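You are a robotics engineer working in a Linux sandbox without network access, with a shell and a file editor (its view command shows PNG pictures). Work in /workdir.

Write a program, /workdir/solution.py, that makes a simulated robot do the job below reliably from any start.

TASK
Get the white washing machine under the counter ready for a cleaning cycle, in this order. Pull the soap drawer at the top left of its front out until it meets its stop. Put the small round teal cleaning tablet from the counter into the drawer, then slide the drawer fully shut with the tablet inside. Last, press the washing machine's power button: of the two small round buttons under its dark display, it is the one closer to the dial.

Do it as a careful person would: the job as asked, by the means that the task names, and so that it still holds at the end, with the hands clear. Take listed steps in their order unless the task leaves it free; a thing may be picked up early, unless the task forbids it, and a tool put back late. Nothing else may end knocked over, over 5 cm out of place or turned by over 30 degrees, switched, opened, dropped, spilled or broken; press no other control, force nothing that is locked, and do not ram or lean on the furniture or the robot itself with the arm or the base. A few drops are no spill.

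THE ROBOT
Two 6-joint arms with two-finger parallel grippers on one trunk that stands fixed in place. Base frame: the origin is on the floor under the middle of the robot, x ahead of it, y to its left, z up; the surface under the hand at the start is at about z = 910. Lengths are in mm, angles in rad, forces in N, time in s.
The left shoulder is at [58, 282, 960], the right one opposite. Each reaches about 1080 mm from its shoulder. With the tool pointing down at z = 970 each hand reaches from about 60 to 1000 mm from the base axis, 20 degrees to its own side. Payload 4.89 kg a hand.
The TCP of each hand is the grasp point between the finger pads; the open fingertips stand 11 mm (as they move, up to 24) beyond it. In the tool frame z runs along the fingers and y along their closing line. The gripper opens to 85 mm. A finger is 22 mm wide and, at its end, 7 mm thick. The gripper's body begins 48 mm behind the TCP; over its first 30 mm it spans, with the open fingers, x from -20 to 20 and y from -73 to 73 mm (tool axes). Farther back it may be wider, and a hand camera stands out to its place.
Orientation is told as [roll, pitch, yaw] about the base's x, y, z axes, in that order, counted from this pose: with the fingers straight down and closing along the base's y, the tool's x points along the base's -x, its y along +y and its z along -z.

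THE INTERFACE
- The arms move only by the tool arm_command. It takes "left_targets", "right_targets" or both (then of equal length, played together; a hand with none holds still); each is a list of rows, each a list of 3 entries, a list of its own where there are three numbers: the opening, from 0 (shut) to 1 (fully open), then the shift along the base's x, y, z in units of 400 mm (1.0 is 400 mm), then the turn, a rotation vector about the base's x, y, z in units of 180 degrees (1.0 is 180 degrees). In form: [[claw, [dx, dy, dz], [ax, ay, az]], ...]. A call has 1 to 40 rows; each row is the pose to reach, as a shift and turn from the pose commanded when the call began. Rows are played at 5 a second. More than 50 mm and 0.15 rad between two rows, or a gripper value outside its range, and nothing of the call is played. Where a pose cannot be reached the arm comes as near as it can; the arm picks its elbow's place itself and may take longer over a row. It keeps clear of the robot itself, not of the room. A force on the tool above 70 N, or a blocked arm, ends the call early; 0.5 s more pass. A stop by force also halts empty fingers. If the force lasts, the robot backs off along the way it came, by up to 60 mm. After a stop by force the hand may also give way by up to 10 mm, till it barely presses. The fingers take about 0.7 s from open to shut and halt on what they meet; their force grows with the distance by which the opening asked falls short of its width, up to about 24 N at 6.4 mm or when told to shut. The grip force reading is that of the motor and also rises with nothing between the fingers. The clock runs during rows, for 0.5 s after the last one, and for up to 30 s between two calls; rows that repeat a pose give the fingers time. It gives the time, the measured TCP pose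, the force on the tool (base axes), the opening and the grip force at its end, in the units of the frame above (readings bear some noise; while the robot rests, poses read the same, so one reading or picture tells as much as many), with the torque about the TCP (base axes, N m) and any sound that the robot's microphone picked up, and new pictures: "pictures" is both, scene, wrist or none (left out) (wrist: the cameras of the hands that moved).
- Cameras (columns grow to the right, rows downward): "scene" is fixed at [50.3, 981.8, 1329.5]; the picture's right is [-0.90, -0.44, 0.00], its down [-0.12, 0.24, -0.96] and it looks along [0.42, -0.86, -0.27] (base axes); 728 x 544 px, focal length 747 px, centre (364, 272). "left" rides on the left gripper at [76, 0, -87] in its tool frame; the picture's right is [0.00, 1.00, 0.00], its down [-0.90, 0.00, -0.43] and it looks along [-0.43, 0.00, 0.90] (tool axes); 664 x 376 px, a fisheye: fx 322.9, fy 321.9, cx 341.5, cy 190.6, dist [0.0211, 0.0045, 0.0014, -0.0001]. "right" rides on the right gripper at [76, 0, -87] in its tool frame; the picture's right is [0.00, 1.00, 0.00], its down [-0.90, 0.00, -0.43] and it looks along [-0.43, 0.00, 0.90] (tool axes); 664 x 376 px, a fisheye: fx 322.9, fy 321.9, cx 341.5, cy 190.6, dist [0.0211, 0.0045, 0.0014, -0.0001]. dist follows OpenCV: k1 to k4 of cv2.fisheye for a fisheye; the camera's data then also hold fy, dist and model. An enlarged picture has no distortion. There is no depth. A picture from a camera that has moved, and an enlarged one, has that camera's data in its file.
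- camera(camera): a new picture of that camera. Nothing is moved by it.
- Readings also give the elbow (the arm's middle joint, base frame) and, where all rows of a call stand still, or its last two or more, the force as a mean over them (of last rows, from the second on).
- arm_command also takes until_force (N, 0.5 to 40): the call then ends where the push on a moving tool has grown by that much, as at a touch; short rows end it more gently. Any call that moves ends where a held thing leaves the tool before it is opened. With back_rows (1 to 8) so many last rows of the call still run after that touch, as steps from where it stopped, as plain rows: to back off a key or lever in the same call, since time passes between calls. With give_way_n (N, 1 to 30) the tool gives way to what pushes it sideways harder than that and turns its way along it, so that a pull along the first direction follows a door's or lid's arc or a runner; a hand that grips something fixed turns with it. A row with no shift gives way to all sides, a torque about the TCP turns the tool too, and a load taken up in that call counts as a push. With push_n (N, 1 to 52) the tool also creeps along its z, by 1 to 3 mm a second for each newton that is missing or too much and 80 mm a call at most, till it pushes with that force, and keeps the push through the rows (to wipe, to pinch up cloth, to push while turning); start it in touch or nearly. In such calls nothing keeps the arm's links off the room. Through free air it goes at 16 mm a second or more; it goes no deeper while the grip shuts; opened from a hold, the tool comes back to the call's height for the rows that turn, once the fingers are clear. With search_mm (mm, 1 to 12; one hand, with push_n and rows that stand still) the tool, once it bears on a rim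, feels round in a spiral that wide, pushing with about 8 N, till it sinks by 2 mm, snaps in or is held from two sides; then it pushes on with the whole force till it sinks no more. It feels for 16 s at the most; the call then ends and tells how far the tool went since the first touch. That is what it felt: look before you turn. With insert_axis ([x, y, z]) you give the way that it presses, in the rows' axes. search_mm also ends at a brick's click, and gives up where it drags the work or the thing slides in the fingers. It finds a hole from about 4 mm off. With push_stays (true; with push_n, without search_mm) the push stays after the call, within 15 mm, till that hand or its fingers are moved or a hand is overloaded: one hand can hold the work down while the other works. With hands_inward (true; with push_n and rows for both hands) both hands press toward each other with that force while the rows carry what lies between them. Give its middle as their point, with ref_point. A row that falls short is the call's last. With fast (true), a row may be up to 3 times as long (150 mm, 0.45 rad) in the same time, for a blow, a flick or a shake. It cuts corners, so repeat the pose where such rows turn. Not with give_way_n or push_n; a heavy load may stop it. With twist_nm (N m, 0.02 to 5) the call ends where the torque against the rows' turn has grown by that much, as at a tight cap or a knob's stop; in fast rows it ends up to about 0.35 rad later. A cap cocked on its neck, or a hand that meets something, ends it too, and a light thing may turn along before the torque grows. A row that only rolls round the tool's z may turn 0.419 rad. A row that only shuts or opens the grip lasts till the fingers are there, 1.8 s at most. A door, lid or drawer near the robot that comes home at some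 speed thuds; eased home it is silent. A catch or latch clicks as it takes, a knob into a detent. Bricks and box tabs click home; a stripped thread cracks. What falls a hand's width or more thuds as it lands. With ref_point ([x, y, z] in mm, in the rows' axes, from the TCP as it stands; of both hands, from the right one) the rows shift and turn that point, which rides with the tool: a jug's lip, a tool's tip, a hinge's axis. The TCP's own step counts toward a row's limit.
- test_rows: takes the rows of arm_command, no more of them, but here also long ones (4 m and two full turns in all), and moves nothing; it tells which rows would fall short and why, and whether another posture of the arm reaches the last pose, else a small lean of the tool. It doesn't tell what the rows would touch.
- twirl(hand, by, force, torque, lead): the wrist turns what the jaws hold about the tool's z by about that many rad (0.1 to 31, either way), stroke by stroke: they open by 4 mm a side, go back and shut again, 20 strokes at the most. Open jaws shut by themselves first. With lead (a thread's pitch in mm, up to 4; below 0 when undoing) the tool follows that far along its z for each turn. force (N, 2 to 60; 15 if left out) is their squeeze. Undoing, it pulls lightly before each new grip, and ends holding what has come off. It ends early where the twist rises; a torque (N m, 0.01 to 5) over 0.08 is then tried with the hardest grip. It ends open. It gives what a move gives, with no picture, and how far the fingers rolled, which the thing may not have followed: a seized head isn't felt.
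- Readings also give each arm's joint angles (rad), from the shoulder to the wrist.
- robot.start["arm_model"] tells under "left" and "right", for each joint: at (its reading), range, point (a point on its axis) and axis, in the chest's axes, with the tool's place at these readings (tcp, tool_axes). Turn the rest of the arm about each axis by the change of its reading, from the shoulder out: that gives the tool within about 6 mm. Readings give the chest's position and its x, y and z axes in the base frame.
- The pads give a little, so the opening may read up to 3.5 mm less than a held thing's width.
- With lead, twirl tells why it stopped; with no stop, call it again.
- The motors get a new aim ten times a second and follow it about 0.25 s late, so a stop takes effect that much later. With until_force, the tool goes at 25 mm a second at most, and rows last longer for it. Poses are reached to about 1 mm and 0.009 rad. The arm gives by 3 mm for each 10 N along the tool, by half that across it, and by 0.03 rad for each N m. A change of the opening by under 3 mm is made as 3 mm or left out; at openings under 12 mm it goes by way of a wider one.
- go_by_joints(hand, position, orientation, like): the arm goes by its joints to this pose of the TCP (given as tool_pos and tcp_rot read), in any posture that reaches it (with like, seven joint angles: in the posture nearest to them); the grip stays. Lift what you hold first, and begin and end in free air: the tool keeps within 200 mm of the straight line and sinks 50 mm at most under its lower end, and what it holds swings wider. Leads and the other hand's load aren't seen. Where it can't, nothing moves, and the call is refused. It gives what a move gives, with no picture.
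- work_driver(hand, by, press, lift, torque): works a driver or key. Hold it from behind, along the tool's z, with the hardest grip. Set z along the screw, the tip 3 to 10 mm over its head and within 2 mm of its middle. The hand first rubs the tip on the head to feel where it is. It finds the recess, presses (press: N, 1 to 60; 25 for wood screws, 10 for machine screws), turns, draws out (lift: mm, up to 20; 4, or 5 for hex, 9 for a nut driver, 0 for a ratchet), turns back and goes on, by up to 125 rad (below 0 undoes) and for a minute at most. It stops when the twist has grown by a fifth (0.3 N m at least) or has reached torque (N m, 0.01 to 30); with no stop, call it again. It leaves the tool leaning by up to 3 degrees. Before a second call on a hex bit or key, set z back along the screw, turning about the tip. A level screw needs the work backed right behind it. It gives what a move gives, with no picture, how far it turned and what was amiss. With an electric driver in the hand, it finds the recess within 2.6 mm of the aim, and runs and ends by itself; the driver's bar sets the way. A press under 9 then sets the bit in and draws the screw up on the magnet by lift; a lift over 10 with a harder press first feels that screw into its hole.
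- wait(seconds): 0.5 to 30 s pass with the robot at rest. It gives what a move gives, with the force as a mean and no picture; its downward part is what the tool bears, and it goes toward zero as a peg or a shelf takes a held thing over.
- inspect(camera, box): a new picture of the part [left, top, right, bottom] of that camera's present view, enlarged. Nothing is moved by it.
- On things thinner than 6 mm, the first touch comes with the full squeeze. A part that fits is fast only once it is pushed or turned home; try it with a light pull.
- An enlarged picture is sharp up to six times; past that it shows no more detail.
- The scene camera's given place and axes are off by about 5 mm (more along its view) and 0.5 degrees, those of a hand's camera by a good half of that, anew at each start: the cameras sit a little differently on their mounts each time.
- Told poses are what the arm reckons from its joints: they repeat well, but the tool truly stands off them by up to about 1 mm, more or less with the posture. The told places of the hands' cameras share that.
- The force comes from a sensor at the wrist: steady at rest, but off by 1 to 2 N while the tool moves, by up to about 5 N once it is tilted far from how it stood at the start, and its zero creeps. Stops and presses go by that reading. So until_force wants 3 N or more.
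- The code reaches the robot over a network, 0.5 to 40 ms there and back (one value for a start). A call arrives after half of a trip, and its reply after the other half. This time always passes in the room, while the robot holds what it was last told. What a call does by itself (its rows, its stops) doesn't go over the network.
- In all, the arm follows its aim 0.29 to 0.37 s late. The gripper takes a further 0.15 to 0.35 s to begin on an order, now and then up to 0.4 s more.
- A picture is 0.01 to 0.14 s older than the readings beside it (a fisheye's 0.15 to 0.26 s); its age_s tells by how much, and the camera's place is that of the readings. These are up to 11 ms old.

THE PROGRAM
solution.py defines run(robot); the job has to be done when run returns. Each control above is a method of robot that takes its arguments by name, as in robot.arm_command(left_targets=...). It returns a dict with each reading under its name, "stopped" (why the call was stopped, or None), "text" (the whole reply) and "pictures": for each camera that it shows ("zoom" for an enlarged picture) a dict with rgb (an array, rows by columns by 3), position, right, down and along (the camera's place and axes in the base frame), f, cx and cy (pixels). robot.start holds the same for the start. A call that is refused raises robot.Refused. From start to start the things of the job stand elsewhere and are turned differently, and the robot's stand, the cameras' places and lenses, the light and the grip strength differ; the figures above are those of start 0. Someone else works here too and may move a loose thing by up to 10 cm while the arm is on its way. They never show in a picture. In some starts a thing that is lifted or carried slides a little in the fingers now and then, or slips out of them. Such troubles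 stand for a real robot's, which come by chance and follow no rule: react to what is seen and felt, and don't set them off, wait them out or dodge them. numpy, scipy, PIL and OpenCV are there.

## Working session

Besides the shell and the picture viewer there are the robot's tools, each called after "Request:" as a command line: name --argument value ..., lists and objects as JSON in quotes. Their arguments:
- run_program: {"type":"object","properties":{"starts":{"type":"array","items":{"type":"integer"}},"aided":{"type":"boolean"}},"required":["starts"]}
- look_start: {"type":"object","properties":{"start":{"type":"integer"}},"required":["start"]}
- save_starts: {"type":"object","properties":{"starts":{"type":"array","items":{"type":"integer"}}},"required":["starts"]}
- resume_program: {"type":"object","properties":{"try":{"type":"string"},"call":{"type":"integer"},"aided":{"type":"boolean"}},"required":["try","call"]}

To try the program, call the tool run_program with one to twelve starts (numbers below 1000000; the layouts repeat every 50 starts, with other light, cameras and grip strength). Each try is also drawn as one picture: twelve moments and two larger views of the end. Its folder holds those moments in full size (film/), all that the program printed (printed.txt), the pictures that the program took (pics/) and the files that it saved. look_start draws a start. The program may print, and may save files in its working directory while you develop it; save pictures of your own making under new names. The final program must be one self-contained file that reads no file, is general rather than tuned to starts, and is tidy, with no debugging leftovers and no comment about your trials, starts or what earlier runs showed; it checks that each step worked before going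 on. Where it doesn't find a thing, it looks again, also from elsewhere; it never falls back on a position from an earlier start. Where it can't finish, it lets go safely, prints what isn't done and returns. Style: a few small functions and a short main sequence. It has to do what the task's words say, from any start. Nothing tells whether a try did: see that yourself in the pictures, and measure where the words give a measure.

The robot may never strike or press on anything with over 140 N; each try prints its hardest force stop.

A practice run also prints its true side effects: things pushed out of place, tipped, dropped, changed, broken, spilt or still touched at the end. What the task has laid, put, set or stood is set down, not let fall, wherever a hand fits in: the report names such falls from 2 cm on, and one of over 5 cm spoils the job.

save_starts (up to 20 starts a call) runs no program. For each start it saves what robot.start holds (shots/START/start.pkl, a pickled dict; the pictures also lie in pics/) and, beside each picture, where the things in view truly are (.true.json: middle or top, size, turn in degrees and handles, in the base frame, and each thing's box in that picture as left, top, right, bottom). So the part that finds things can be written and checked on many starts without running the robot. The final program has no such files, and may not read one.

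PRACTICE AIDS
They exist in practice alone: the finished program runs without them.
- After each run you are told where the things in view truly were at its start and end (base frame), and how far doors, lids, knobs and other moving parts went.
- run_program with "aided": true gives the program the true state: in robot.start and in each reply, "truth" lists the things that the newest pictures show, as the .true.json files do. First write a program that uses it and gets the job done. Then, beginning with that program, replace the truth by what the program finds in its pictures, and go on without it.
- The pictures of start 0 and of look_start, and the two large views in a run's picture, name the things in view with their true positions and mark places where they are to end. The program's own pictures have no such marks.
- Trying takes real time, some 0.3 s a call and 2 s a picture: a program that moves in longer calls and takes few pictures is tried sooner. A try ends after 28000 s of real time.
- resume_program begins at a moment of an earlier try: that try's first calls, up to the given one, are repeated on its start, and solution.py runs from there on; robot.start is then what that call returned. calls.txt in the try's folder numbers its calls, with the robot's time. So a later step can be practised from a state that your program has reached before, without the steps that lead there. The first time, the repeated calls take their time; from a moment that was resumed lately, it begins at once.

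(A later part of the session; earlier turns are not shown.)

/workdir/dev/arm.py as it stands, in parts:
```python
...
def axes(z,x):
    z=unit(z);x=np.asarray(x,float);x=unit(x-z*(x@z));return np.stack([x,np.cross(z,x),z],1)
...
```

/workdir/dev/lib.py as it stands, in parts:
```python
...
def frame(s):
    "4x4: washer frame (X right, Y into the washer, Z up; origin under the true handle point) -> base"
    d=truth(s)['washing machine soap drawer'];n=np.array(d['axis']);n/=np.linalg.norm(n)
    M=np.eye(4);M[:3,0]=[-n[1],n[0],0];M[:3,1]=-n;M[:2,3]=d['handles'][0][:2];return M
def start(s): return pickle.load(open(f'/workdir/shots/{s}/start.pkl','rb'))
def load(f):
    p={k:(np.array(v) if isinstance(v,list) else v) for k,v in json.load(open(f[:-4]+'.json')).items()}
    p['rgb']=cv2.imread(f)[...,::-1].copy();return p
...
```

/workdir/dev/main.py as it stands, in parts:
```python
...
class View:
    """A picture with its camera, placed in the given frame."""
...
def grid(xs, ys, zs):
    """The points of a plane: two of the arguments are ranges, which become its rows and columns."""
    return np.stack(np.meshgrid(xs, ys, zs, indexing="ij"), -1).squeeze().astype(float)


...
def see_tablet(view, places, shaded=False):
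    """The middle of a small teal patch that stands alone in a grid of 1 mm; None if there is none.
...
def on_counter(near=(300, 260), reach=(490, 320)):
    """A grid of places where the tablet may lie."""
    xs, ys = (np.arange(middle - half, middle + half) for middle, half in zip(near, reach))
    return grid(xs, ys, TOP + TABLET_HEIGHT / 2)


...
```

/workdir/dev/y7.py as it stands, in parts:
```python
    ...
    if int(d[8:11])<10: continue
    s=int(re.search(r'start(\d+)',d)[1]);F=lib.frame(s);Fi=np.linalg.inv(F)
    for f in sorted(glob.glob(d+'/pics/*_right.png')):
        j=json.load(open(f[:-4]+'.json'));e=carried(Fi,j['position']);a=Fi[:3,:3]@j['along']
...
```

Request:
run_program --starts '[627,628,629,632,635,637,641,642,644,645,647,649]'

```text
start 627: the program ran to its end; ended at 115 s after 51 calls; force stops 0; side effects: none; picture: runs/029_start627/film.png
truly, at the start (base frame, mm): washing machine soap drawer middle [978.0, -121.0, 770.0], slid to 0.0 (shut 0.0, open 200.0); cleaning tablet middle [920.0, -238.0, 913.0], turned 131.0 degrees; washing machine power button middle [681.0, -299.0, 760.0], slid to -0.0 (shut 0.0, open 2.0); baby bib middle [410.0, 239.0, 1356.0], its own corners [[350.0, 278.0, 1318.0], [447.0, 185.0, 1310.0], [481.0, 195.0, 1343.0], [369.0, 304.0, 1333.0]], 25% lying open; duster middle [616.0, 33.0, 1317.0], its own corners [[532.0, 93.0, 1228.0], [663.0, -39.0, 1233.0], [700.0, -15.0, 1221.0], [560.0, 103.0, 1228.0]], 18% lying open; flannel middle [693.0, -440.0, 913.0], its own corners [[669.0, -251.0, 913.0], [509.0, -457.0, 913.0], [715.0, -620.0, 913.0], [874.0, -415.0, 913.0]], 100% lying open; wool sock middle [385.0, 432.0, 1393.0], its own corners [[330.0, 470.0, 1379.0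], [430.0, 381.0, 1323.0], [421.0, 421.0, 1364.0], [371.0, 472.0, 1354.0]], 24% lying open; hand towel middle [648.0, 342.0, 1368.0], its own corners [[522.0, 450.0, 1238.0], [741.0, 235.0, 1215.0], [773.0, 233.0, 1243.0], [550.0, 454.0, 1219.0]], 11% lying open; washing machine start button middle [607.0, -374.0, 760.0], slid to -0.0 (shut 0.0, open 2.0)
truly, at the end (base frame, mm): washing machine soap drawer middle [978.0, -121.0, 770.0], slid to -0.0 (shut 0.0, open 200.0); washing machine power button middle [681.0, -299.0, 760.0], slid to -0.0 (shut 0.0, open 2.0); baby bib middle [410.0, 239.0, 1356.0], its own corners [[350.0, 278.0, 1318.0], [447.0, 185.0, 1310.0], [481.0, 195.0, 1343.0], [369.0, 304.0, 1333.0]], 25% lying open; washing machine program dial middle [785.0, -184.0, 776.0], turned to 0.0 degrees (shut 0.0, open 315.0); washing machine start button middle [607.0, -374.0, 760.0], slid to -0.0 (shut 0.0, open 2.0); wool sock middle [385.0, 432.0, 1393.0], its own corners [[330.0, 470.0, 1379.0], [430.0, 381.0, 1323.0], [421.0, 421.0, 1364.0], [371.0, 472.0, 1354.0]], 24% lying open; flannel middle [693.0, -440.0, 913.0], its own corners [[669.0, -251.0, 913.0], [509.0, -457.0, 913.0], [715.0, -620.0, 913.0], [874.0, -415.0, 913.0]], 100% lying open; duster middle [616.0, 33.0, 1317.0], its own corners [[532.0, 93.0, 1228.0], [663.0, -39.0, 1233.0], [700.0, -15.0, 1221.0], [560.0, 103.0, 1228.0]], 18% lying open; hand towel middle [648.0, 342.0, 1368.0], its own corners [[522.0, 450.0, 1238.0], [741.0, 235.0, 1215.0], [773.0, 233.0, 1243.0], [550.0, 454.0, 1219.0]], 11% lying open
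truly, parts that move: washing machine soap drawer slides from 0 (shut) to 200 (open) mm: 0 at the start, 0 to 200 on the way, -0 at the end; washing machine power button slides from 0 (shut) to 2 (open) mm: -0 at the start, -0 to 1.4 on the way, -0 at the end; washing machine start button slides from 0 (shut) to 2 (open) mm: -0 at the start, -0 to -0 on the way, -0 at the end; washing machine program dial turns from 0 (shut) to 315 (open) degrees: 0 at the start, 0 to 0 on the way, 0 at the end; washing machine door turns from 0 (shut) to 130 (open) degrees: 0 at the start, 0 to 0 on the way, 0 at the end; radio volume knob turns from 0 (shut) to 270 (open) degrees: 0 at the start, 0 to 0 on the way, 0 at the end; radio tuning knob turns from 0 (shut) to 270 (open) degrees: 0 at the start, 0 to 0 on the way, 0 at the end; tumble dryer water tank slides from 0 (shut) to 200 (open) mm: 0 at the start, 0 to 0 on the way, 0 at the end
The tablet is in the shut drawer and the washing machine is switched on.

start 628: the program ran to its end; ended at 135 s after 62 calls; force stops 0; side effects: none; picture: runs/029_start628/film.png
truly, at the start (base frame, mm): washing machine soap drawer middle [907.0, -121.0, 770.0], slid to 0.0 (shut 0.0, open 200.0); cleaning tablet middle [765.0, -305.0, 913.0], turned 180.0 degrees; washing machine power button middle [611.0, -299.0, 760.0], slid to -0.0 (shut 0.0, open 2.0); flannel middle [623.0, -440.0, 913.0], its own corners [[598.0, -251.0, 913.0], [438.0, -457.0, 913.0], [644.0, -620.0, 913.0], [804.0, -415.0, 913.0]], 100% lying open; washing machine start button middle [537.0, -374.0, 760.0], slid to -0.0 (shut 0.0, open 2.0); tumble dryer water tank middle [429.0, -558.0, 768.0], slid to 0.0 (shut 0.0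, open 200.0); wool sock middle [296.0, -683.0, 913.0], its own corners [[208.0, -690.0, 913.0], [281.0, -809.0, 913.0], [403.0, -603.0, 913.0], [354.0, -551.0, 913.0]], 100% lying open; towel warmer door middle [415.0, -798.0, 1109.0], turned to 0.0 degrees (shut 0.0, open 110.0)
truly, at the end (base frame, mm): washing machine soap drawer middle [907.0, -121.0, 770.0], slid to 0.0 (shut 0.0, open 200.0); cleaning tablet middle [956.0, -93.0, 744.0], turned 149.0 degrees; washing machine power button middle [611.0, -299.0, 760.0], slid to -0.0 (shut 0.0, open 2.0); washing machine program dial middle [715.0, -184.0, 776.0], turned to 0.0 degrees (shut 0.0, open 315.0); washing machine start button middle [537.0, -374.0, 760.0], slid to -0.0 (shut 0.0, open 2.0); flannel middle [623.0, -440.0, 913.0], its own corners [[598.0, -251.0, 913.0], [438.0, -457.0, 913.0], [644.0, -620.0, 913.0], [804.0, -415.0, 913.0]], 100% lying open; duster middle [545.0, 33.0, 1317.0], its own corners [[462.0, 93.0, 1228.0], [592.0, -39.0, 1233.0], [629.0, -15.0, 1221.0], [489.0, 103.0, 1228.0]], 18% lying open
truly, parts that move: washing machine soap drawer slides from 0 (shut) to 200 (open) mm: 0 at the start, 0 to 200 on the way, 0 at the end; washing machine power button slides from 0 (shut) to 2 (open) mm: -0 at the start, -0 to 1.2 on the way, -0 at the end; washing machine start button slides from 0 (shut) to 2 (open) mm: -0 at the start, -0 to -0 on the way, -0 at the end; tumble dryer water tank slides from 0 (shut) to 200 (open) mm: 0 at the start, 0 to 0 on the way, 0 at the end; towel warmer door turns from 0 (shut) to 110 (open) degrees: 0 at the start, 0 to 0 on the way, 0 at the end; washing machine program dial turns from 0 (shut) to 315 (open) degrees: 0 at the start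, 0 to 0 on the way, 0 at the end; washing machine door turns from 0 (shut) to 130 (open) degrees: 0 at the start, 0 to 0 on the way, 0 at the end; radio volume knob turns from 0 (shut) to 270 (open) degrees: 0 at the start, 0 to 0 on the way, 0 at the end
The tablet is in the shut drawer and the washing machine is switched on.

start 629: the program ran to its end; ended at 157 s after 62 calls; force stops 0; side effects: none; picture: runs/029_start629/film.png
truly, at the start (base frame, mm): washing machine soap drawer middle [978.0, -121.0, 770.0], slid to 0.0 (shut 0.0, open 200.0); cleaning tablet middle [906.0, -211.0, 913.0], turned 132.0 degrees; washing machine power button middle [681.0, -299.0, 760.0], slid to -0.0 (shut 0.0, open 2.0); baby bib middle [410.0, 239.0, 1356.0], its own corners [[350.0, 278.0, 1318.0], [447.0, 185.0, 1310.0], [481.0, 195.0, 1343.0], [370.0, 304.0, 1333.0]], 26% lying open; duster middle [616.0, 33.0, 1317.0], its own corners [[532.0, 93.0, 1228.0], [663.0, -39.0, 1233.0], [700.0, -15.0, 1221.0], [560.0, 103.0, 1228.0]], 18% lying open; flannel middle [693.0, -440.0, 913.0], its own corners [[669.0, -251.0, 913.0], [509.0, -457.0, 913.0], [715.0, -620.0, 913.0], [874.0, -415.0, 913.0]], 100% lying open; wool sock middle [385.0, 432.0, 1393.0], its own corners [[330.0, 470.0, 1379.0], [430.0, 381.0, 1323.0], [421.0, 421.0, 1364.0], [371.0, 472.0, 1354.0]], 24% lying open; hand towel middle [648.0, 342.0, 1368.0], its own corners [[522.0, 450.0, 1238.0], [741.0, 235.0, 1215.0], [773.0, 233.0, 1243.0], [550.0, 454.0, 1219.0]], 11% lying open
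truly, at the end (base frame, mm): washing machine soap drawer middle [978.0, -121.0, 770.0], slid to -0.0 (shut 0.0, open 200.0); cleaning tablet middle [1025.0, -94.0, 744.0], turned 84.0 degrees; washing machine power button middle [681.0, -299.0, 760.0], slid to -0.0 (shut 0.0, open 2.0); baby bib middle [410.0, 239.0, 1356.0], its own corners [[350.0, 278.0, 1318.0], [447.0, 185.0, 1310.0], [481.0, 195.0, 1343.0], [370.0, 304.0, 1333.0]], 26% lying open; washing machine program dial middle [785.0, -184.0, 776.0], turned to 0.0 degrees (shut 0.0, open 315.0); washing machine start button middle [607.0, -374.0, 760.0], slid to -0.0 (shut 0.0, open 2.0); wool sock middle [385.0, 432.0, 1393.0], its own corners [[330.0, 470.0, 1379.0], [430.0, 381.0, 1323.0], [421.0, 421.0, 1364.0], [371.0, 472.0, 1354.0]], 24% lying open; flannel middle [693.0, -440.0, 913.0], its own corners [[669.0, -251.0, 913.0], [509.0, -457.0, 913.0], [715.0, -620.0, 913.0], [874.0, -415.0, 913.0]], 100% lying open; duster middle [616.0, 33.0, 1317.0], its own corners [[532.0, 93.0, 1228.0], [663.0, -39.0, 1233.0], [700.0, -15.0, 1221.0], [560.0, 103.0, 1228.0]], 18% lying open; laundry pod middle [952.0, -153.0, 924.0], turned -135.0 degrees; capsule tub middle [957.0, -108.0, 935.0], turned -135.0 degrees; laundry pod middle [962.0, -64.0, 924.0], turned -135.0 degrees; dosing cup middle [928.0, -278.0, 940.0], turned -135.0 degrees
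truly, parts that move: washing machine soap drawer slides from 0 (shut) to 200 (open) mm: 0 at the start, 0 to 200 on the way, -0 at the end; washing machine power button slides from 0 (shut) to 2 (open) mm: -0 at the start, -0 to 1.7 on the way, -0 at the end; washing machine program dial turns from 0 (shut) to 315 (open) degrees: 0 at the start, 0 to 0 on the way, 0 at the end; washing machine start button slides from 0 (shut) to 2 (open) mm: -0 at the start, -0 to -0 on the way, -0 at the end; washing machine door turns from 0 (shut) to 130 (open) degrees: 0 at the start, 0 to 0 on the way, 0 at the end; radio volume knob turns from 0 (shut) to 270 (open) degrees: 0 at the start, 0 to 0 on the way, 0 at the end; radio tuning knob turns from 0 (shut) to 270 (open) degrees: 0 at the start, 0 to 0 on the way, 0 at the end; tumble dryer water tank slides from 0 (shut) to 200 (open) mm: 0 at the start, 0 to 0 on the way, 0 at the end
The tablet is in the shut drawer and the washing machine is switched on.

start 632: the program ran to its end; ended at 113 s after 50 calls; force stops 0; side effects: none; picture: runs/029_start632/film.png
truly, at the start (base frame, mm): washing machine soap drawer middle [907.0, -121.0, 770.0], slid to 0.0 (shut 0.0, open 200.0); cleaning tablet middle [803.0, -178.0, 913.0], turned 138.0 degrees; washing machine power button middle [611.0, -299.0, 760.0], slid to -0.0 (shut 0.0, open 2.0); baby bib middle [339.0, 239.0, 1356.0], its own corners [[279.0, 278.0, 1318.0], [376.0, 185.0, 1310.0], [410.0, 195.0, 1343.0], [299.0, 304.0, 1333.0]], 25% lying open; duster middle [545.0, 33.0, 1317.0], its own corners [[462.0, 93.0, 1228.0], [592.0, -39.0, 1233.0], [629.0, -15.0, 1221.0], [489.0, 103.0, 1228.0]], 18% lying open; flannel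 middle [623.0, -440.0, 913.0], its own corners [[598.0, -251.0, 913.0], [438.0, -457.0, 913.0], [644.0, -620.0, 913.0], [804.0, -415.0, 913.0]], 100% lying open; hand towel middle [577.0, 342.0, 1368.0], its own corners [[451.0, 450.0, 1238.0], [670.0, 235.0, 1215.0], [702.0, 233.0, 1243.0], [479.0, 454.0, 1219.0]], 11% lying open; wool sock middle [314.0, 432.0, 1393.0], its own corners [[259.0, 470.0, 1379.0], [360.0, 381.0, 1323.0], [350.0, 421.0, 1364.0], [300.0, 472.0, 1354.0]], 24% lying open; washing machine start button middle [537.0, -374.0, 760.0], slid to -0.0 (shut 0.0, open 2.0); washing machine program dial middle [715.0, -184.0, 776.0], turned to 0.0 degrees (shut 0.0, open 315.0); laundry pod middle [935.0, -206.0, 924.0], turned -135.0 degrees
truly, at the end (base frame, mm): washing machine soap drawer middle [907.0, -121.0, 770.0], slid to -0.0 (shut 0.0, open 200.0); washing machine power button middle [611.0, -299.0, 760.0], slid to -0.0 (shut 0.0, open 2.0); baby bib middle [340.0, 239.0, 1356.0], its own corners [[279.0, 278.0, 1318.0], [376.0, 185.0, 1310.0], [410.0, 195.0, 1343.0], [299.0, 304.0, 1333.0]], 26% lying open; washing machine program dial middle [715.0, -184.0, 776.0], turned to 0.0 degrees (shut 0.0, open 315.0); wool sock middle [314.0, 432.0, 1393.0], its own corners [[259.0, 470.0, 1379.0], [360.0, 381.0, 1323.0], [350.0, 421.0, 1364.0], [300.0, 472.0, 1354.0]], 24% lying open; washing machine start button middle [537.0, -374.0, 760.0], slid to -0.0 (shut 0.0, open 2.0); duster middle [545.0, 33.0, 1317.0], its own corners [[462.0, 93.0, 1228.0], [592.0, -39.0, 1233.0], [629.0, -15.0, 1221.0], [489.0, 103.0, 1228.0]], 18% lying open; flannel middle [623.0, -440.0, 913.0], its own corners [[598.0, -251.0, 913.0], [438.0, -457.0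, 913.0], [644.0, -620.0, 913.0], [804.0, -415.0, 913.0]], 100% lying open; hand towel middle [577.0, 342.0, 1368.0], its own corners [[451.0, 450.0, 1238.0], [670.0, 235.0, 1215.0], [702.0, 233.0, 1243.0], [479.0, 454.0, 1219.0]], 11% lying open
truly, parts that move: washing machine soap drawer slides from 0 (shut) to 200 (open) mm: 0 at the start, 0 to 200 on the way, -0 at the end; washing machine power button slides from 0 (shut) to 2 (open) mm: -0 at the start, -0 to 1.8 on the way, -0 at the end; washing machine start button slides from 0 (shut) to 2 (open) mm: -0 at the start, -0 to -0 on the way, -0 at the end; washing machine program dial turns from 0 (shut) to 315 (open) degrees: 0 at the start, 0 to 0 on the way, 0 at the end; washing machine door turns from 0 (shut) to 130 (open) degrees: 0 at the start, 0 to 0 on the way, 0 at the end; radio volume knob turns from 0 (shut) to 270 (open) degrees: 0 at the start, 0 to 0 on the way, 0 at the end; radio tuning knob turns from 0 (shut) to 270 (open) degrees: 0 at the start, 0 to 0 on the way, 0 at the end; tumble dryer water tank slides from 0 (shut) to 200 (open) mm: 0 at the start, 0 to 0 on the way, 0 at the end
The tablet is in the shut drawer and the washing machine is switched on.

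start 635: the program ran to its end; ended at 118 s after 52 calls; force stops 0; side effects: none; picture: runs/029_start635/film.png
truly, at the start (base frame, mm): washing machine soap drawer middle [907.0, -121.0, 770.0], slid to 0.0 (shut 0.0, open 200.0); cleaning tablet middle [697.0, -260.0, 913.0], turned 8.0 degrees; washing machine power button middle [611.0, -300.0, 760.0], slid to -0.0 (shut 0.0, open 2.0); flannel middle [622.0, -440.0, 913.0], its own corners [[598.0, -251.0, 913.0], [438.0, -457.0, 913.0], [644.0, -621.0, 913.0], [803.0, -415.0, 913.0]], 100% lying open; washing machine start button middle [536.0, -374.0, 760.0], slid to -0.0 (shut 0.0, open 2.0); baby bib middle [340.0, 239.0, 1356.0], its own corners [[279.0, 278.0, 1318.0], [376.0, 185.0, 1310.0], [410.0, 195.0, 1343.0], [299.0, 303.0, 1333.0]], 25% lying open; radio tuning knob middle [843.0, -657.0, 966.0], turned to 0.0 degrees (shut 0.0, open 270.0); radio volume knob middle [876.0, -624.0, 966.0], turned to 0.0 degrees (shut 0.0, open 270.0); towel warmer door middle [415.0, -798.0, 1109.0], turned to 0.0 degrees (shut 0.0, open 110.0); tumble dryer water tank middle [429.0, -559.0, 768.0], slid to 0.0 (shut 0.0, open 200.0)
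truly, at the end (base frame, mm): washing machine soap drawer middle [907.0, -121.0, 770.0], slid to -0.0 (shut 0.0, open 200.0); cleaning tablet middle [955.0, -95.0, 744.0], turned -32.0 degrees; washing machine power button middle [611.0, -300.0, 760.0], slid to -0.0 (shut 0.0, open 2.0); washing machine program dial middle [715.0, -184.0, 776.0], turned to 0.0 degrees (shut 0.0, open 315.0); washing machine start button middle [536.0, -374.0, 760.0], slid to -0.0 (shut 0.0, open 2.0); flannel middle [622.0, -440.0, 913.0], its own corners [[598.0, -251.0, 913.0], [438.0, -457.0, 913.0], [644.0, -621.0, 913.0], [803.0, -415.0, 913.0]], 100% lying open; baby bib middle [340.0, 239.0, 1356.0], its own corners [[279.0, 278.0, 1318.0], [376.0, 185.0, 1310.0], [410.0, 195.0, 1343.0], [299.0, 303.0, 1333.0]], 25% lying open; duster middle [545.0, 33.0, 1317.0], its own corners [[462.0, 93.0, 1228.0], [592.0, -39.0, 1233.0], [629.0, -15.0, 1221.0], [489.0, 103.0, 1228.0]], 18% lying open
truly, parts that move: washing machine soap drawer slides from 0 (shut) to 200 (open) mm: 0 at the start, 0 to 200 on the way, -0 at the end; washing machine power button slides from 0 (shut) to 2 (open) mm: -0 at the start, -0 to 1.2 on the way, -0 at the end; washing machine start button slides from 0 (shut) to 2 (open) mm: -0 at the start, -0 to -0 on the way, -0 at the end; radio tuning knob turns from 0 (shut) to 270 (open) degrees: 0 at the start, 0 to 0 on the way, 0 at the end; radio volume knob turns from 0 (shut) to 270 (open) degrees: 0 at the start, 0 to 0 on the way, 0 at the end; towel warmer door turns from 0 (shut) to 110 (open) degrees: 0 at the start, 0 to 0 on the way, 0 at the end; tumble dryer water tank slides from 0 (shut) to 200 (open) mm: 0 at the start, 0 to 0 on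 the way, 0 at the end; washing machine program dial turns from 0 (shut) to 315 (open) degrees: 0 at the start, 0 to 0 on the way, 0 at the end
The tablet is in the shut drawer and the washing machine is switched on.

start 637: the program ran to its end; ended at 112 s after 51 calls; force stops 0; side effects: none; picture: runs/029_start637/film.png
truly, at the start (base frame, mm): washing machine soap drawer middle [978.0, -121.0, 770.0], slid to 0.0 (shut 0.0, open 200.0); cleaning tablet middle [868.0, -368.0, 913.0], turned 36.0 degrees; baby bib middle [410.0, 239.0, 1356.0], its own corners [[350.0, 278.0, 1318.0], [447.0, 185.0, 1310.0], [481.0, 195.0, 1343.0], [370.0, 304.0, 1333.0]], 25% lying open; duster middle [616.0, 33.0, 1317.0], its own corners [[532.0, 93.0, 1228.0], [663.0, -39.0, 1233.0], [700.0, -15.0, 1221.0], [560.0, 103.0, 1228.0]], 18% lying open; flannel middle [693.0, -440.0, 913.0], its own corners [[669.0, -251.0, 913.0], [509.0, -457.0, 913.0], [715.0, -620.0, 913.0], [874.0, -415.0, 913.0]], 100% lying open; hand towel middle [648.0, 342.0, 1368.0], its own corners [[522.0, 450.0, 1238.0], [741.0, 235.0, 1215.0], [773.0, 233.0, 1243.0], [550.0, 454.0, 1219.0]], 11% lying open; tumble dryer water tank middle [500.0, -558.0, 768.0], slid to 0.0 (shut 0.0, open 200.0); wool sock middle [367.0, -683.0, 913.0], its own corners [[279.0, -690.0, 913.0], [352.0, -809.0, 913.0], [473.0, -603.0, 913.0], [424.0, -551.0, 913.0]], 100% lying open
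truly, at the end (base frame, mm): washing machine soap drawer middle [978.0, -121.0, 770.0], slid to -0.0 (shut 0.0, open 200.0); washing machine power button middle [681.0, -299.0, 760.0], slid to -0.0 (shut 0.0, open 2.0); baby bib middle [410.0, 239.0, 1356.0], its own corners [[350.0, 278.0, 1318.0], [447.0, 185.0, 1310.0], [481.0, 195.0, 1343.0], [370.0, 304.0, 1333.0]], 25% lying open; washing machine program dial middle [785.0, -184.0, 776.0], turned to 0.0 degrees (shut 0.0, open 315.0); washing machine start button middle [607.0, -374.0, 760.0], slid to -0.0 (shut 0.0, open 2.0); wool sock middle [385.0, 432.0, 1393.0], its own corners [[330.0, 470.0, 1379.0], [430.0, 381.0, 1323.0], [421.0, 421.0, 1364.0], [371.0, 472.0, 1354.0]], 24% lying open; flannel middle [693.0, -440.0, 913.0], its own corners [[669.0, -251.0, 913.0], [509.0, -457.0, 913.0], [715.0, -620.0, 913.0], [874.0, -415.0, 913.0]], 100% lying open; duster middle [616.0, 33.0, 1317.0], its own corners [[532.0, 93.0, 1228.0], [663.0, -39.0, 1233.0], [700.0, -15.0, 1221.0], [560.0, 103.0, 1228.0]], 18% lying open
truly, parts that move: washing machine soap drawer slides from 0 (shut) to 200 (open) mm: 0 at the start, 0 to 200 on the way, -0 at the end; tumble dryer water tank slides from 0 (shut) to 200 (open) mm: 0 at the start, 0 to 0 on the way, 0 at the end; washing machine program dial turns from 0 (shut) to 315 (open) degrees: 0 at the start, 0 to 0 on the way, 0 at the end; washing machine power button slides from 0 (shut) to 2 (open) mm: -0 at the start, -0 to 1.6 on the way, -0 at the end; washing machine start button slides from 0 (shut) to 2 (open) mm: -0 at the start, -0 to -0 on the way, -0 at the end; washing machine door turns from 0 (shut) to 130 (open) degrees: 0 at the start, 0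 to 0 on the way, 0 at the end; radio volume knob turns from 0 (shut) to 270 (open) degrees: 0 at the start, 0 to 0 on the way, 0 at the end; radio tuning knob turns from 0 (shut) to 270 (open) degrees: 0 at the start, 0 to 0 on the way, 0 at the end
The tablet is in the shut drawer and the washing machine is switched on.

start 641: the program ran to its end; ended at 111 s after 50 calls; force stops 0; side effects: none; picture: runs/029_start641/film.png
truly, at the start (base frame, mm): washing machine soap drawer middle [907.0, -121.0, 770.0], slid to 0.0 (shut 0.0, open 200.0); cleaning tablet middle [731.0, -259.0, 913.0], turned -56.0 degrees; washing machine power button middle [611.0, -299.0, 760.0], slid to -0.0 (shut 0.0, open 2.0); baby bib middle [339.0, 239.0, 1356.0], its own corners [[279.0, 278.0, 1318.0], [376.0, 185.0, 1310.0], [410.0, 195.0, 1343.0], [299.0, 304.0, 1333.0]], 25% lying open; duster middle [545.0, 33.0, 1317.0], its own corners [[462.0, 93.0, 1228.0], [592.0, -39.0, 1233.0], [629.0, -15.0, 1221.0], [489.0, 103.0, 1228.0]], 18% lying open; hand towel middle [577.0, 342.0, 1368.0], its own corners [[451.0, 450.0, 1238.0], [670.0, 235.0, 1215.0], [702.0, 233.0, 1243.0], [479.0, 454.0, 1219.0]], 11% lying open; flannel middle [623.0, -440.0, 913.0], its own corners [[598.0, -251.0, 913.0], [438.0, -457.0, 913.0], [644.0, -620.0, 913.0], [804.0, -415.0, 913.0]], 100% lying open; washing machine start button middle [537.0, -374.0, 760.0], slid to -0.0 (shut 0.0, open 2.0); dosing cup middle [835.0, -255.0, 940.0], turned -135.0 degrees
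truly, at the end (base frame, mm): washing machine soap drawer middle [907.0, -121.0, 770.0], slid to -0.0 (shut 0.0, open 200.0); washing machine power button middle [611.0, -299.0, 760.0], slid to -0.0 (shut 0.0, open 2.0); baby bib middle [340.0, 239.0, 1356.0], its own corners [[279.0, 278.0, 1318.0], [376.0, 185.0, 1310.0], [410.0, 195.0, 1343.0], [299.0, 304.0, 1333.0]], 25% lying open; washing machine program dial middle [715.0, -184.0, 776.0], turned to 0.0 degrees (shut 0.0, open 315.0); washing machine start button middle [537.0, -374.0, 760.0], slid to -0.0 (shut 0.0, open 2.0); duster middle [545.0, 33.0, 1317.0], its own corners [[462.0, 93.0, 1228.0], [592.0, -39.0, 1233.0], [629.0, -15.0, 1221.0], [489.0, 103.0, 1228.0]], 18% lying open; laundry pod middle [820.0, -91.0, 924.0], turned -135.0 degrees; flannel middle [623.0, -440.0, 913.0], its own corners [[598.0, -251.0, 913.0], [438.0, -457.0, 913.0], [644.0, -620.0, 913.0], [804.0, -415.0, 913.0]], 100% lying open; laundry pod middle [858.0, -130.0, 924.0], turned -135.0 degrees; hand towel middle [577.0, 342.0, 1368.0], its own corners [[451.0, 450.0, 1238.0], [670.0, 235.0, 1215.0], [702.0, 233.0, 1243.0], [479.0, 454.0, 1219.0]], 11% lying open; capsule tub middle [863.0, -85.0, 935.0], turned -135.0 degrees; dosing cup middle [835.0, -255.0, 940.0], turned -135.0 degrees; laundry pod middle [869.0, -42.0, 924.0], turned -135.0 degrees; laundry pod middle [908.0, -80.0, 924.0], turned -135.0 degrees
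truly, parts that move: washing machine soap drawer slides from 0 (shut) to 200 (open) mm: 0 at the start, 0 to 200 on the way, -0 at the end; washing machine power button slides from 0 (shut) to 2 (open) mm: -0 at the start, -0 to 1.9 on the way, -0 at the end; washing machine start button slides from 0 (shut) to 2 (open) mm: -0 at the start, -0 to -0 on the way, -0 at the end; washing machine program dial turns from 0 (shut) to 315 (open) degrees: 0 at the start, 0 to 0 on the way, 0 at the end; washing machine door turns from 0 (shut) to 130 (open) degrees: 0 at the start, 0 to 0 on the way, 0 at the end; radio volume knob turns from 0 (shut) to 270 (open) degrees: 0 at the start, 0 to 0 on the way, 0 at the end; radio tuning knob turns from 0 (shut) to 270 (open) degrees: 0 at the start, 0 to 0 on the way, 0 at the end; tumble dryer water tank slides from 0 (shut) to 200 (open) mm: 0 at the start, 0 to 0 on the way, 0 at the end
The tablet is in the shut drawer and the washing machine is switched on.

start 642: the program ran to its end; ended at 117 s after 50 calls; force stops 0; side effects: none; picture: runs/029_start642/film.png
truly, at the start (base frame, mm): washing machine soap drawer middle [907.0, -121.0, 770.0], slid to 0.0 (shut 0.0, open 200.0); cleaning tablet middle [912.0, -184.0, 913.0], turned 10.0 degrees; washing machine power button middle [611.0, -300.0, 760.0], slid to -0.0 (shut 0.0, open 2.0); baby bib middle [340.0, 239.0, 1356.0], its own corners [[279.0, 278.0, 1318.0], [376.0, 185.0, 1310.0], [410.0, 195.0, 1343.0], [299.0, 304.0, 1333.0]], 26% lying open; duster middle [545.0, 33.0, 1317.0], its own corners [[462.0, 93.0, 1228.0], [592.0, -39.0, 1233.0], [629.0, -15.0, 1221.0], [489.0, 103.0, 1228.0]], 18% lying open; flannel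 middle [622.0, -440.0, 913.0], its own corners [[598.0, -251.0, 913.0], [438.0, -457.0, 913.0], [644.0, -621.0, 913.0], [803.0, -415.0, 913.0]], 100% lying open; hand towel middle [577.0, 342.0, 1368.0], its own corners [[451.0, 449.0, 1238.0], [670.0, 235.0, 1215.0], [702.0, 233.0, 1243.0], [479.0, 454.0, 1219.0]], 11% lying open; wool sock middle [314.0, 432.0, 1393.0], its own corners [[260.0, 470.0, 1379.0], [360.0, 381.0, 1323.0], [350.0, 421.0, 1364.0], [300.0, 472.0, 1354.0]], 24% lying open; washing machine start button middle [536.0, -374.0, 760.0], slid to -0.0 (shut 0.0, open 2.0); washing machine program dial middle [715.0, -184.0, 776.0], turned to 0.0 degrees (shut 0.0, open 315.0); laundry pod middle [967.0, -239.0, 924.0], turned -135.0 degrees; dosing cup middle [983.0, -403.0, 940.0], turned -135.0 degrees; radio volume knob middle [876.0, -624.0, 966.0], turned to 0.0 degrees (shut 0.0, open 270.0); radio tuning knob middle [843.0, -657.0, 966.0], turned to 0.0 degrees (shut 0.0, open 270.0); laundry pod middle [1006.0, -278.0, 924.0], turned -135.0 degrees; capsule tub middle [1011.0, -233.0, 935.0], turned -135.0 degrees
truly, at the end (base frame, mm): washing machine soap drawer middle [907.0, -121.0, 770.0], slid to 0.0 (shut 0.0, open 200.0); cleaning tablet middle [956.0, -95.0, 744.0], turned -102.0 degrees; washing machine power button middle [611.0, -300.0, 760.0], slid to -0.0 (shut 0.0, open 2.0); baby bib middle [340.0, 239.0, 1356.0], its own corners [[279.0, 278.0, 1318.0], [376.0, 185.0, 1310.0], [410.0, 195.0, 1343.0], [299.0, 304.0, 1333.0]], 25% lying open; washing machine program dial middle [715.0, -184.0, 776.0], turned to 0.0 degrees (shut 0.0, open 315.0); wool sock middle [314.0, 432.0, 1393.0], its own corners [[260.0, 470.0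, 1379.0], [360.0, 381.0, 1323.0], [350.0, 421.0, 1364.0], [300.0, 472.0, 1354.0]], 24% lying open; washing machine start button middle [536.0, -374.0, 760.0], slid to -0.0 (shut 0.0, open 2.0); duster middle [545.0, 33.0, 1317.0], its own corners [[462.0, 93.0, 1228.0], [592.0, -39.0, 1233.0], [629.0, -15.0, 1221.0], [489.0, 103.0, 1228.0]], 18% lying open; flannel middle [622.0, -440.0, 913.0], its own corners [[598.0, -251.0, 913.0], [438.0, -457.0, 913.0], [644.0, -621.0, 913.0], [803.0, -415.0, 913.0]], 100% lying open; hand towel middle [577.0, 342.0, 1368.0], its own corners [[451.0, 449.0, 1238.0], [670.0, 235.0, 1215.0], [702.0, 233.0, 1243.0], [479.0, 454.0, 1219.0]], 11% lying open
truly, parts that move: washing machine soap drawer slides from 0 (shut) to 200 (open) mm: 0 at the start, 0 to 200 on the way, 0 at the end; washing machine power button slides from 0 (shut) to 2 (open) mm: -0 at the start, -0 to 1.2 on the way, -0 at the end; washing machine start button slides from 0 (shut) to 2 (open) mm: -0 at the start, -0 to -0 on the way, -0 at the end; washing machine program dial turns from 0 (shut) to 315 (open) degrees: 0 at the start, 0 to 0 on the way, 0 at the end; radio volume knob turns from 0 (shut) to 270 (open) degrees: 0 at the start, 0 to 0 on the way, 0 at the end; radio tuning knob turns from 0 (shut) to 270 (open) degrees: 0 at the start, 0 to 0 on the way, 0 at the end; washing machine door turns from 0 (shut) to 130 (open) degrees: 0 at the start, 0 to 0 on the way, 0 at the end; tumble dryer water tank slides from 0 (shut) to 200 (open) mm: 0 at the start, 0 to 0 on the way, 0 at the end
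The tablet is in the shut drawer and the washing machine is switched on.

start 644: the program ran to its end; ended at 115 s after 53 calls; force stops 0; side effects: none; picture: runs/029_start644/film.png
truly, at the start (base frame, mm): washing machine soap drawer middle [907.0, -121.0, 770.0], slid to 0.0 (shut 0.0, open 200.0); cleaning tablet middle [664.0, -230.0, 913.0], turned 143.0 degrees; washing machine power button middle [611.0, -299.0, 760.0], slid to -0.0 (shut 0.0, open 2.0); duster middle [545.0, 33.0, 1317.0], its own corners [[462.0, 93.0, 1228.0], [592.0, -39.0, 1233.0], [629.0, -15.0, 1221.0], [489.0, 103.0, 1228.0]], 18% lying open; baby bib middle [340.0, 239.0, 1356.0], its own corners [[279.0, 278.0, 1318.0], [376.0, 185.0, 1310.0], [410.0, 195.0, 1343.0], [299.0, 304.0, 1333.0]], 26% lying open; flannel middle [623.0, -440.0, 913.0], its own corners [[598.0, -251.0, 913.0], [438.0, -457.0, 913.0], [644.0, -620.0, 913.0], [804.0, -415.0, 913.0]], 100% lying open; hand towel middle [577.0, 342.0, 1368.0], its own corners [[451.0, 450.0, 1238.0], [670.0, 235.0, 1215.0], [702.0, 233.0, 1243.0], [479.0, 454.0, 1219.0]], 11% lying open; wool sock middle [314.0, 432.0, 1393.0], its own corners [[259.0, 470.0, 1379.0], [360.0, 381.0, 1323.0], [350.0, 421.0, 1364.0], [300.0, 472.0, 1354.0]], 24% lying open; washing machine start button middle [537.0, -374.0, 760.0], slid to -0.0 (shut 0.0, open 2.0); towel warmer door middle [415.0, -798.0, 1109.0], turned to 0.0 degrees (shut 0.0, open 110.0); tumble dryer water tank middle [429.0, -558.0, 768.0], slid to 0.0 (shut 0.0, open 200.0)
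truly, at the end (base frame, mm): washing machine soap drawer middle [907.0, -121.0, 770.0], slid to -0.0 (shut 0.0, open 200.0); cleaning tablet middle [956.0, -94.0, 744.0], turned 116.0 degrees; washing machine power button middle [611.0, -299.0, 760.0], slid to -0.0 (shut 0.0, open 2.0); baby bib middle [340.0, 239.0, 1356.0], its own corners [[279.0, 278.0, 1318.0], [376.0, 185.0, 1310.0], [410.0, 195.0, 1343.0], [299.0, 304.0, 1333.0]], 26% lying open; washing machine program dial middle [715.0, -184.0, 776.0], turned to 0.0 degrees (shut 0.0, open 315.0); wool sock middle [314.0, 432.0, 1393.0], its own corners [[259.0, 470.0, 1379.0], [360.0, 381.0, 1323.0], [350.0, 421.0, 1364.0], [300.0, 472.0, 1354.0]], 24% lying open; washing machine start button middle [537.0, -374.0, 760.0], slid to -0.0 (shut 0.0, open 2.0); duster middle [545.0, 33.0, 1317.0], its own corners [[462.0, 93.0, 1228.0], [592.0, -39.0, 1233.0], [629.0, -15.0, 1221.0], [489.0, 103.0, 1228.0]], 18% lying open; flannel middle [623.0, -440.0, 913.0], its own corners [[598.0, -251.0, 913.0], [438.0, -457.0, 913.0], [644.0, -620.0, 913.0], [804.0, -415.0, 913.0]], 100% lying open; hand towel middle [577.0, 342.0, 1368.0], its own corners [[451.0, 450.0, 1238.0], [670.0, 235.0, 1215.0], [702.0, 233.0, 1243.0], [479.0, 454.0, 1219.0]], 11% lying open
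truly, parts that move: washing machine soap drawer slides from 0 (shut) to 200 (open) mm: 0 at the start, 0 to 200 on the way, -0 at the end; washing machine power button slides from 0 (shut) to 2 (open) mm: -0 at the start, -0 to 1.7 on the way, -0 at the end; washing machine start button slides from 0 (shut) to 2 (open) mm: -0 at the start, -0 to -0 on the way, -0 at the end; towel warmer door turns from 0 (shut) to 110 (open) degrees: 0 at the start, 0 to 0 on the way, 0 at the end; tumble dryer water tank slides from 0 (shut) to 200 (open) mm: 0 at the start, 0 to 0 on the way, 0 at the end; washing machine program dial turns from 0 (shut) to 315 (open) degrees: 0 at the start, 0 to 0 on the way, 0 at the end; washing machine door turns from 0 (shut) to 130 (open) degrees: 0 at the start, 0 to 0 on the way, 0 at the end; radio volume knob turns from 0 (shut) to 270 (open) degrees: 0 at the start, 0 to 0 on the way, 0 at the end
The tablet is in the shut drawer and the washing machine is switched on.

start 645: the program ran to its end; ended at 158 s after 68 calls; force stops 0; side effects: none; picture: runs/029_start645/film.png
truly, at the start (base frame, mm): washing machine soap drawer middle [907.0, -121.0, 770.0], slid to 0.0 (shut 0.0, open 200.0); cleaning tablet middle [958.0, -117.0, 913.0], turned 125.0 degrees; washing machine power button middle [611.0, -300.0, 760.0], slid to -0.0 (shut 0.0, open 2.0); duster middle [545.0, 33.0, 1317.0], its own corners [[462.0, 93.0, 1228.0], [592.0, -39.0, 1233.0], [629.0, -15.0, 1221.0], [489.0, 103.0, 1228.0]], 18% lying open; baby bib middle [340.0, 239.0, 1356.0], its own corners [[279.0, 278.0, 1318.0], [376.0, 185.0, 1310.0], [410.0, 195.0, 1343.0], [299.0, 304.0, 1333.0]], 26% lying open; flannel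 middle [622.0, -440.0, 913.0], its own corners [[598.0, -251.0, 913.0], [438.0, -457.0, 913.0], [644.0, -621.0, 913.0], [803.0, -415.0, 913.0]], 100% lying open; hand towel middle [577.0, 342.0, 1368.0], its own corners [[451.0, 449.0, 1238.0], [670.0, 235.0, 1215.0], [702.0, 233.0, 1243.0], [479.0, 454.0, 1219.0]], 11% lying open; washing machine start button middle [536.0, -374.0, 760.0], slid to -0.0 (shut 0.0, open 2.0); wool sock middle [314.0, 432.0, 1393.0], its own corners [[260.0, 470.0, 1379.0], [360.0, 381.0, 1323.0], [350.0, 421.0, 1364.0], [300.0, 472.0, 1354.0]], 24% lying open; washing machine program dial middle [715.0, -184.0, 776.0], turned to 0.0 degrees (shut 0.0, open 315.0); tumble dryer water tank middle [429.0, -559.0, 768.0], slid to 0.0 (shut 0.0, open 200.0)
truly, at the end (base frame, mm): washing machine soap drawer middle [907.0, -121.0, 770.0], slid to 0.0 (shut 0.0, open 200.0); cleaning tablet middle [954.0, -95.0, 744.0], turned 166.0 degrees; washing machine power button middle [611.0, -300.0, 760.0], slid to -0.0 (shut 0.0, open 2.0); baby bib middle [340.0, 239.0, 1356.0], its own corners [[279.0, 278.0, 1318.0], [376.0, 185.0, 1310.0], [410.0, 195.0, 1343.0], [299.0, 304.0, 1333.0]], 26% lying open; washing machine program dial middle [715.0, -184.0, 776.0], turned to 0.0 degrees (shut 0.0, open 315.0); wool sock middle [314.0, 432.0, 1393.0], its own corners [[260.0, 470.0, 1379.0], [360.0, 381.0, 1323.0], [350.0, 421.0, 1364.0], [300.0, 472.0, 1354.0]], 24% lying open; washing machine start button middle [536.0, -374.0, 760.0], slid to -0.0 (shut 0.0, open 2.0); duster middle [545.0, 33.0, 1317.0], its own corners [[462.0, 93.0, 1228.0], [592.0, -39.0, 1233.0], [629.0, -15.0, 1221.0], [489.0, 103.0, 1228.0]], 18% lying open; flannel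 middle [622.0, -440.0, 913.0], its own corners [[598.0, -251.0, 913.0], [438.0, -457.0, 913.0], [644.0, -621.0, 913.0], [803.0, -415.0, 913.0]], 100% lying open; hand towel middle [577.0, 342.0, 1368.0], its own corners [[451.0, 449.0, 1238.0], [670.0, 235.0, 1215.0], [702.0, 233.0, 1243.0], [479.0, 454.0, 1219.0]], 11% lying open
truly, parts that move: washing machine soap drawer slides from 0 (shut) to 200 (open) mm: 0 at the start, 0 to 200 on the way, 0 at the end; washing machine power button slides from 0 (shut) to 2 (open) mm: -0 at the start, -0 to 1.6 on the way, -0 at the end; washing machine start button slides from 0 (shut) to 2 (open) mm: -0 at the start, -0 to -0 on the way, -0 at the end; washing machine program dial turns from 0 (shut) to 315 (open) degrees: 0 at the start, 0 to 0 on the way, 0 at the end; tumble dryer water tank slides from 0 (shut) to 200 (open) mm: 0 at the start, 0 to 0 on the way, 0 at the end; washing machine door turns from 0 (shut) to 130 (open) degrees: 0 at the start, 0 to 0 on the way, 0 at the end; radio volume knob turns from 0 (shut) to 270 (open) degrees: 0 at the start, 0 to 0 on the way, 0 at the end; radio tuning knob turns from 0 (shut) to 270 (open) degrees: 0 at the start, 0 to 0 on the way, 0 at the end
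The tablet is in the shut drawer and the washing machine is switched on.

start 647: the program ran to its end; ended at 111 s after 50 calls; force stops 0; side effects: none; picture: runs/029_start647/film.png
truly, at the start (base frame, mm): washing machine soap drawer middle [907.0, -121.0, 770.0], slid to 0.0 (shut 0.0, open 200.0); cleaning tablet middle [840.0, -177.0, 913.0], turned 103.0 degrees; washing machine power button middle [611.0, -299.0, 760.0], slid to -0.0 (shut 0.0, open 2.0); flannel middle [623.0, -440.0, 913.0], its own corners [[598.0, -251.0, 913.0], [438.0, -457.0, 913.0], [644.0, -620.0, 913.0], [804.0, -415.0, 913.0]], 100% lying open; towel warmer door middle [415.0, -798.0, 1109.0], turned to 0.0 degrees (shut 0.0, open 110.0); washing machine start button middle [537.0, -374.0, 760.0], slid to -0.0 (shut 0.0, open 2.0)
truly, at the end (base frame, mm): washing machine soap drawer middle [907.0, -121.0, 770.0], slid to -0.0 (shut 0.0, open 200.0); washing machine power button middle [611.0, -299.0, 760.0], slid to -0.0 (shut 0.0, open 2.0); washing machine program dial middle [715.0, -184.0, 776.0], turned to 0.0 degrees (shut 0.0, open 315.0); washing machine start button middle [537.0, -374.0, 760.0], slid to -0.0 (shut 0.0, open 2.0); flannel middle [623.0, -440.0, 913.0], its own corners [[598.0, -251.0, 913.0], [438.0, -457.0, 913.0], [644.0, -620.0, 913.0], [804.0, -415.0, 913.0]], 100% lying open; duster middle [545.0, 33.0, 1317.0], its own corners [[462.0, 93.0, 1228.0], [592.0, -39.0, 1233.0], [629.0, -15.0, 1221.0], [489.0, 103.0, 1228.0]], 18% lying open
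truly, parts that move: washing machine soap drawer slides from 0 (shut) to 200 (open) mm: 0 at the start, 0 to 200 on the way, -0 at the end; washing machine power button slides from 0 (shut) to 2 (open) mm: -0 at the start, -0 to 1.5 on the way, -0 at the end; towel warmer door turns from 0 (shut) to 110 (open) degrees: 0 at the start, 0 to 0 on the way, 0 at the end; washing machine start button slides from 0 (shut) to 2 (open) mm: -0 at the start, -0 to -0 on the way, -0 at the end; washing machine program dial turns from 0 (shut) to 315 (open) degrees: 0 at the start, 0 to 0 on the way, 0 at the end; washing machine door turns from 0 (shut) to 130 (open) degrees: 0 at the start, 0 to 0 on the way, 0 at the end; radio volume knob turns from 0 (shut) to 270 (open) degrees: 0 at the start, 0 to 0 on the way, 0 at the end; radio tuning knob turns from 0 (shut) to 270 (open) degrees: 0 at the start, 0 to 0 on the way, 0 at the end
The tablet is in the shut drawer and the washing machine is switched on.

start 649: the program ran to its end; ended at 118 s after 53 calls; force stops 0; side effects: none; picture: runs/029_start649/film.png
truly, at the start (base frame, mm): washing machine soap drawer middle [907.0, -121.0, 770.0], slid to 0.0 (shut 0.0, open 200.0); cleaning tablet middle [666.0, -212.0, 913.0], turned 52.0 degrees; washing machine power button middle [611.0, -299.0, 760.0], slid to -0.0 (shut 0.0, open 2.0); baby bib middle [340.0, 239.0, 1356.0], its own corners [[279.0, 278.0, 1318.0], [376.0, 185.0, 1310.0], [410.0, 195.0, 1343.0], [299.0, 304.0, 1333.0]], 26% lying open; duster middle [545.0, 33.0, 1317.0], its own corners [[462.0, 93.0, 1228.0], [592.0, -39.0, 1233.0], [629.0, -15.0, 1221.0], [489.0, 103.0, 1228.0]], 18% lying open; flannel middle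 [623.0, -440.0, 913.0], its own corners [[598.0, -251.0, 913.0], [438.0, -457.0, 913.0], [644.0, -620.0, 913.0], [804.0, -415.0, 913.0]], 100% lying open; hand towel middle [577.0, 342.0, 1368.0], its own corners [[451.0, 450.0, 1238.0], [670.0, 235.0, 1215.0], [702.0, 233.0, 1243.0], [479.0, 454.0, 1219.0]], 11% lying open; washing machine start button middle [537.0, -374.0, 760.0], slid to -0.0 (shut 0.0, open 2.0); towel warmer door middle [415.0, -798.0, 1109.0], turned to 0.0 degrees (shut 0.0, open 110.0); tumble dryer water tank middle [429.0, -558.0, 768.0], slid to 0.0 (shut 0.0, open 200.0); radio tuning knob middle [843.0, -657.0, 966.0], turned to 0.0 degrees (shut 0.0, open 270.0); wool sock middle [296.0, -683.0, 913.0], its own corners [[208.0, -690.0, 913.0], [281.0, -809.0, 913.0], [403.0, -603.0, 913.0], [354.0, -551.0, 913.0]], 100% lying open; radio volume knob middle [876.0, -624.0, 966.0], turned to 0.0 degrees (shut 0.0, open 270.0)
truly, at the end (base frame, mm): washing machine soap drawer middle [907.0, -121.0, 770.0], slid to -0.0 (shut 0.0, open 200.0); cleaning tablet middle [954.0, -95.0, 744.0], turned 32.0 degrees; washing machine power button middle [611.0, -299.0, 760.0], slid to -0.0 (shut 0.0, open 2.0); baby bib middle [340.0, 239.0, 1356.0], its own corners [[279.0, 278.0, 1318.0], [376.0, 185.0, 1310.0], [410.0, 195.0, 1343.0], [299.0, 304.0, 1333.0]], 26% lying open; washing machine program dial middle [715.0, -184.0, 776.0], turned to 0.0 degrees (shut 0.0, open 315.0); washing machine start button middle [537.0, -374.0, 760.0], slid to -0.0 (shut 0.0, open 2.0); duster middle [545.0, 33.0, 1317.0], its own corners [[462.0, 93.0, 1228.0], [592.0, -39.0, 1233.0], [629.0, -15.0, 1221.0], [489.0, 103.0, 1228.0]], 18% lying open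; flannel middle [623.0, -440.0, 913.0], its own corners [[598.0, -251.0, 913.0], [438.0, -457.0, 913.0], [644.0, -620.0, 913.0], [804.0, -415.0, 913.0]], 100% lying open; hand towel middle [577.0, 342.0, 1368.0], its own corners [[451.0, 450.0, 1238.0], [670.0, 235.0, 1215.0], [702.0, 233.0, 1243.0], [479.0, 454.0, 1219.0]], 11% lying open
truly, parts that move: washing machine soap drawer slides from 0 (shut) to 200 (open) mm: 0 at the start, 0 to 200 on the way, -0 at the end; washing machine power button slides from 0 (shut) to 2 (open) mm: -0 at the start, -0 to 1.8 on the way, -0 at the end; washing machine start button slides from 0 (shut) to 2 (open) mm: -0 at the start, -0 to -0 on the way, -0 at the end; towel warmer door turns from 0 (shut) to 110 (open) degrees: 0 at the start, 0 to 0 on the way, 0 at the end; tumble dryer water tank slides from 0 (shut) to 200 (open) mm: 0 at the start, 0 to 0 on the way, 0 at the end; radio tuning knob turns from 0 (shut) to 270 (open) degrees: 0 at the start, 0 to 0 on the way, 0 at the end; radio volume knob turns from 0 (shut) to 270 (open) degrees: 0 at the start, 0 to 0 on the way, 0 at the end; washing machine program dial turns from 0 (shut) to 315 (open) degrees: 0 at the start, 0 to 0 on the way, 0 at the end
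The tablet is in the shut drawer and the washing machine is switched on.
```

```bash
cd /workdir/dev; export OMP_NUM_THREADS=1 OPENBLAS_NUM_THREADS=1; cat > z1.py <<'E'
from main import *;import lib,glob,re,json,sys
tiles=[]
for d in sorted(glob.glob(f'../runs/{sys.argv[1]}_start*')):
    s=int(re.search(r'start(\d+)',d)[1]);F=lib.frame(s);Fi=np.linalg.inv(F);ev=[];last=None
    for f in sorted(glob.glob(d+'/pics/*_right.png'))[1:]:
        p=lib.load(f);v=View(p,F);e=v.eye;a=v.axes[:,2]
        if -105<e[1]<-50 and e[0]<120 and 980<e[2]<1100 and a[2]<-.9 and abs(v.axes[1,0])>.95:
            t=see_tablet(v,grid(np.arange(-100,110.),np.arange(-175,20.),743.5),True);ev.append(f[-13:-10]+('D+' if t is not None else 'D-'));last=p
        elif e[1]>-110 and a[2]<-.6 and e[2]>985:
            t=see_tablet(v,on_counter());ev.append(f"{f[-13:-10]}z{e[2]:.0f}"+('-' if t is None else f'({t[0]:.0f},{t[1]:.0f})'))
    if len(ev)>6 or len(sys.argv)>2: print(s,*ev)
    z=cv2.imread(sorted(glob.glob(d+'/pics/*_zoom.png'))[-1])[::-1,::-1]
    t=np.vstack([cv2.resize(last['rgb'][10:250,150:470,::-1],(213,160)),cv2.resize(z,(213,90))]);cv2.putText(t,str(s),(3,14),0,.5,(0,255,255),1);tiles.append(t)
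while len(tiles)%6: tiles.append(tiles[0]*0)
cv2.imwrite('v.png',np.vstack([np.hstack(tiles[i:i+6]) for i in range(0,len(tiles),6)]))
E
python3 z1.py 029
```

```text
628 023z1266(237,133) 025z1199(235,136) 027z1139(234,136) 032z1022(242,210) 036z1266(243,203) 038z1200(243,203) 041z1139(242,203) 046z1022(246,205) 061D+
629 024z1266(117,111) 026z1200(119,114) 030z1139(115,116) 039z1266(229,60) 041z1200(231,60) 044z1140(233,59) 049z1022(234,61) 063D+
645 023z1266(-34,143) 025z1200(-37,140) 029z1168(-33,141) 034z1051(-34,142) 042z1266- 047z1266(-30,77) 049z1200(-30,76) 051z1159(-30,76) 056z1041(-31,77) 070D+
```

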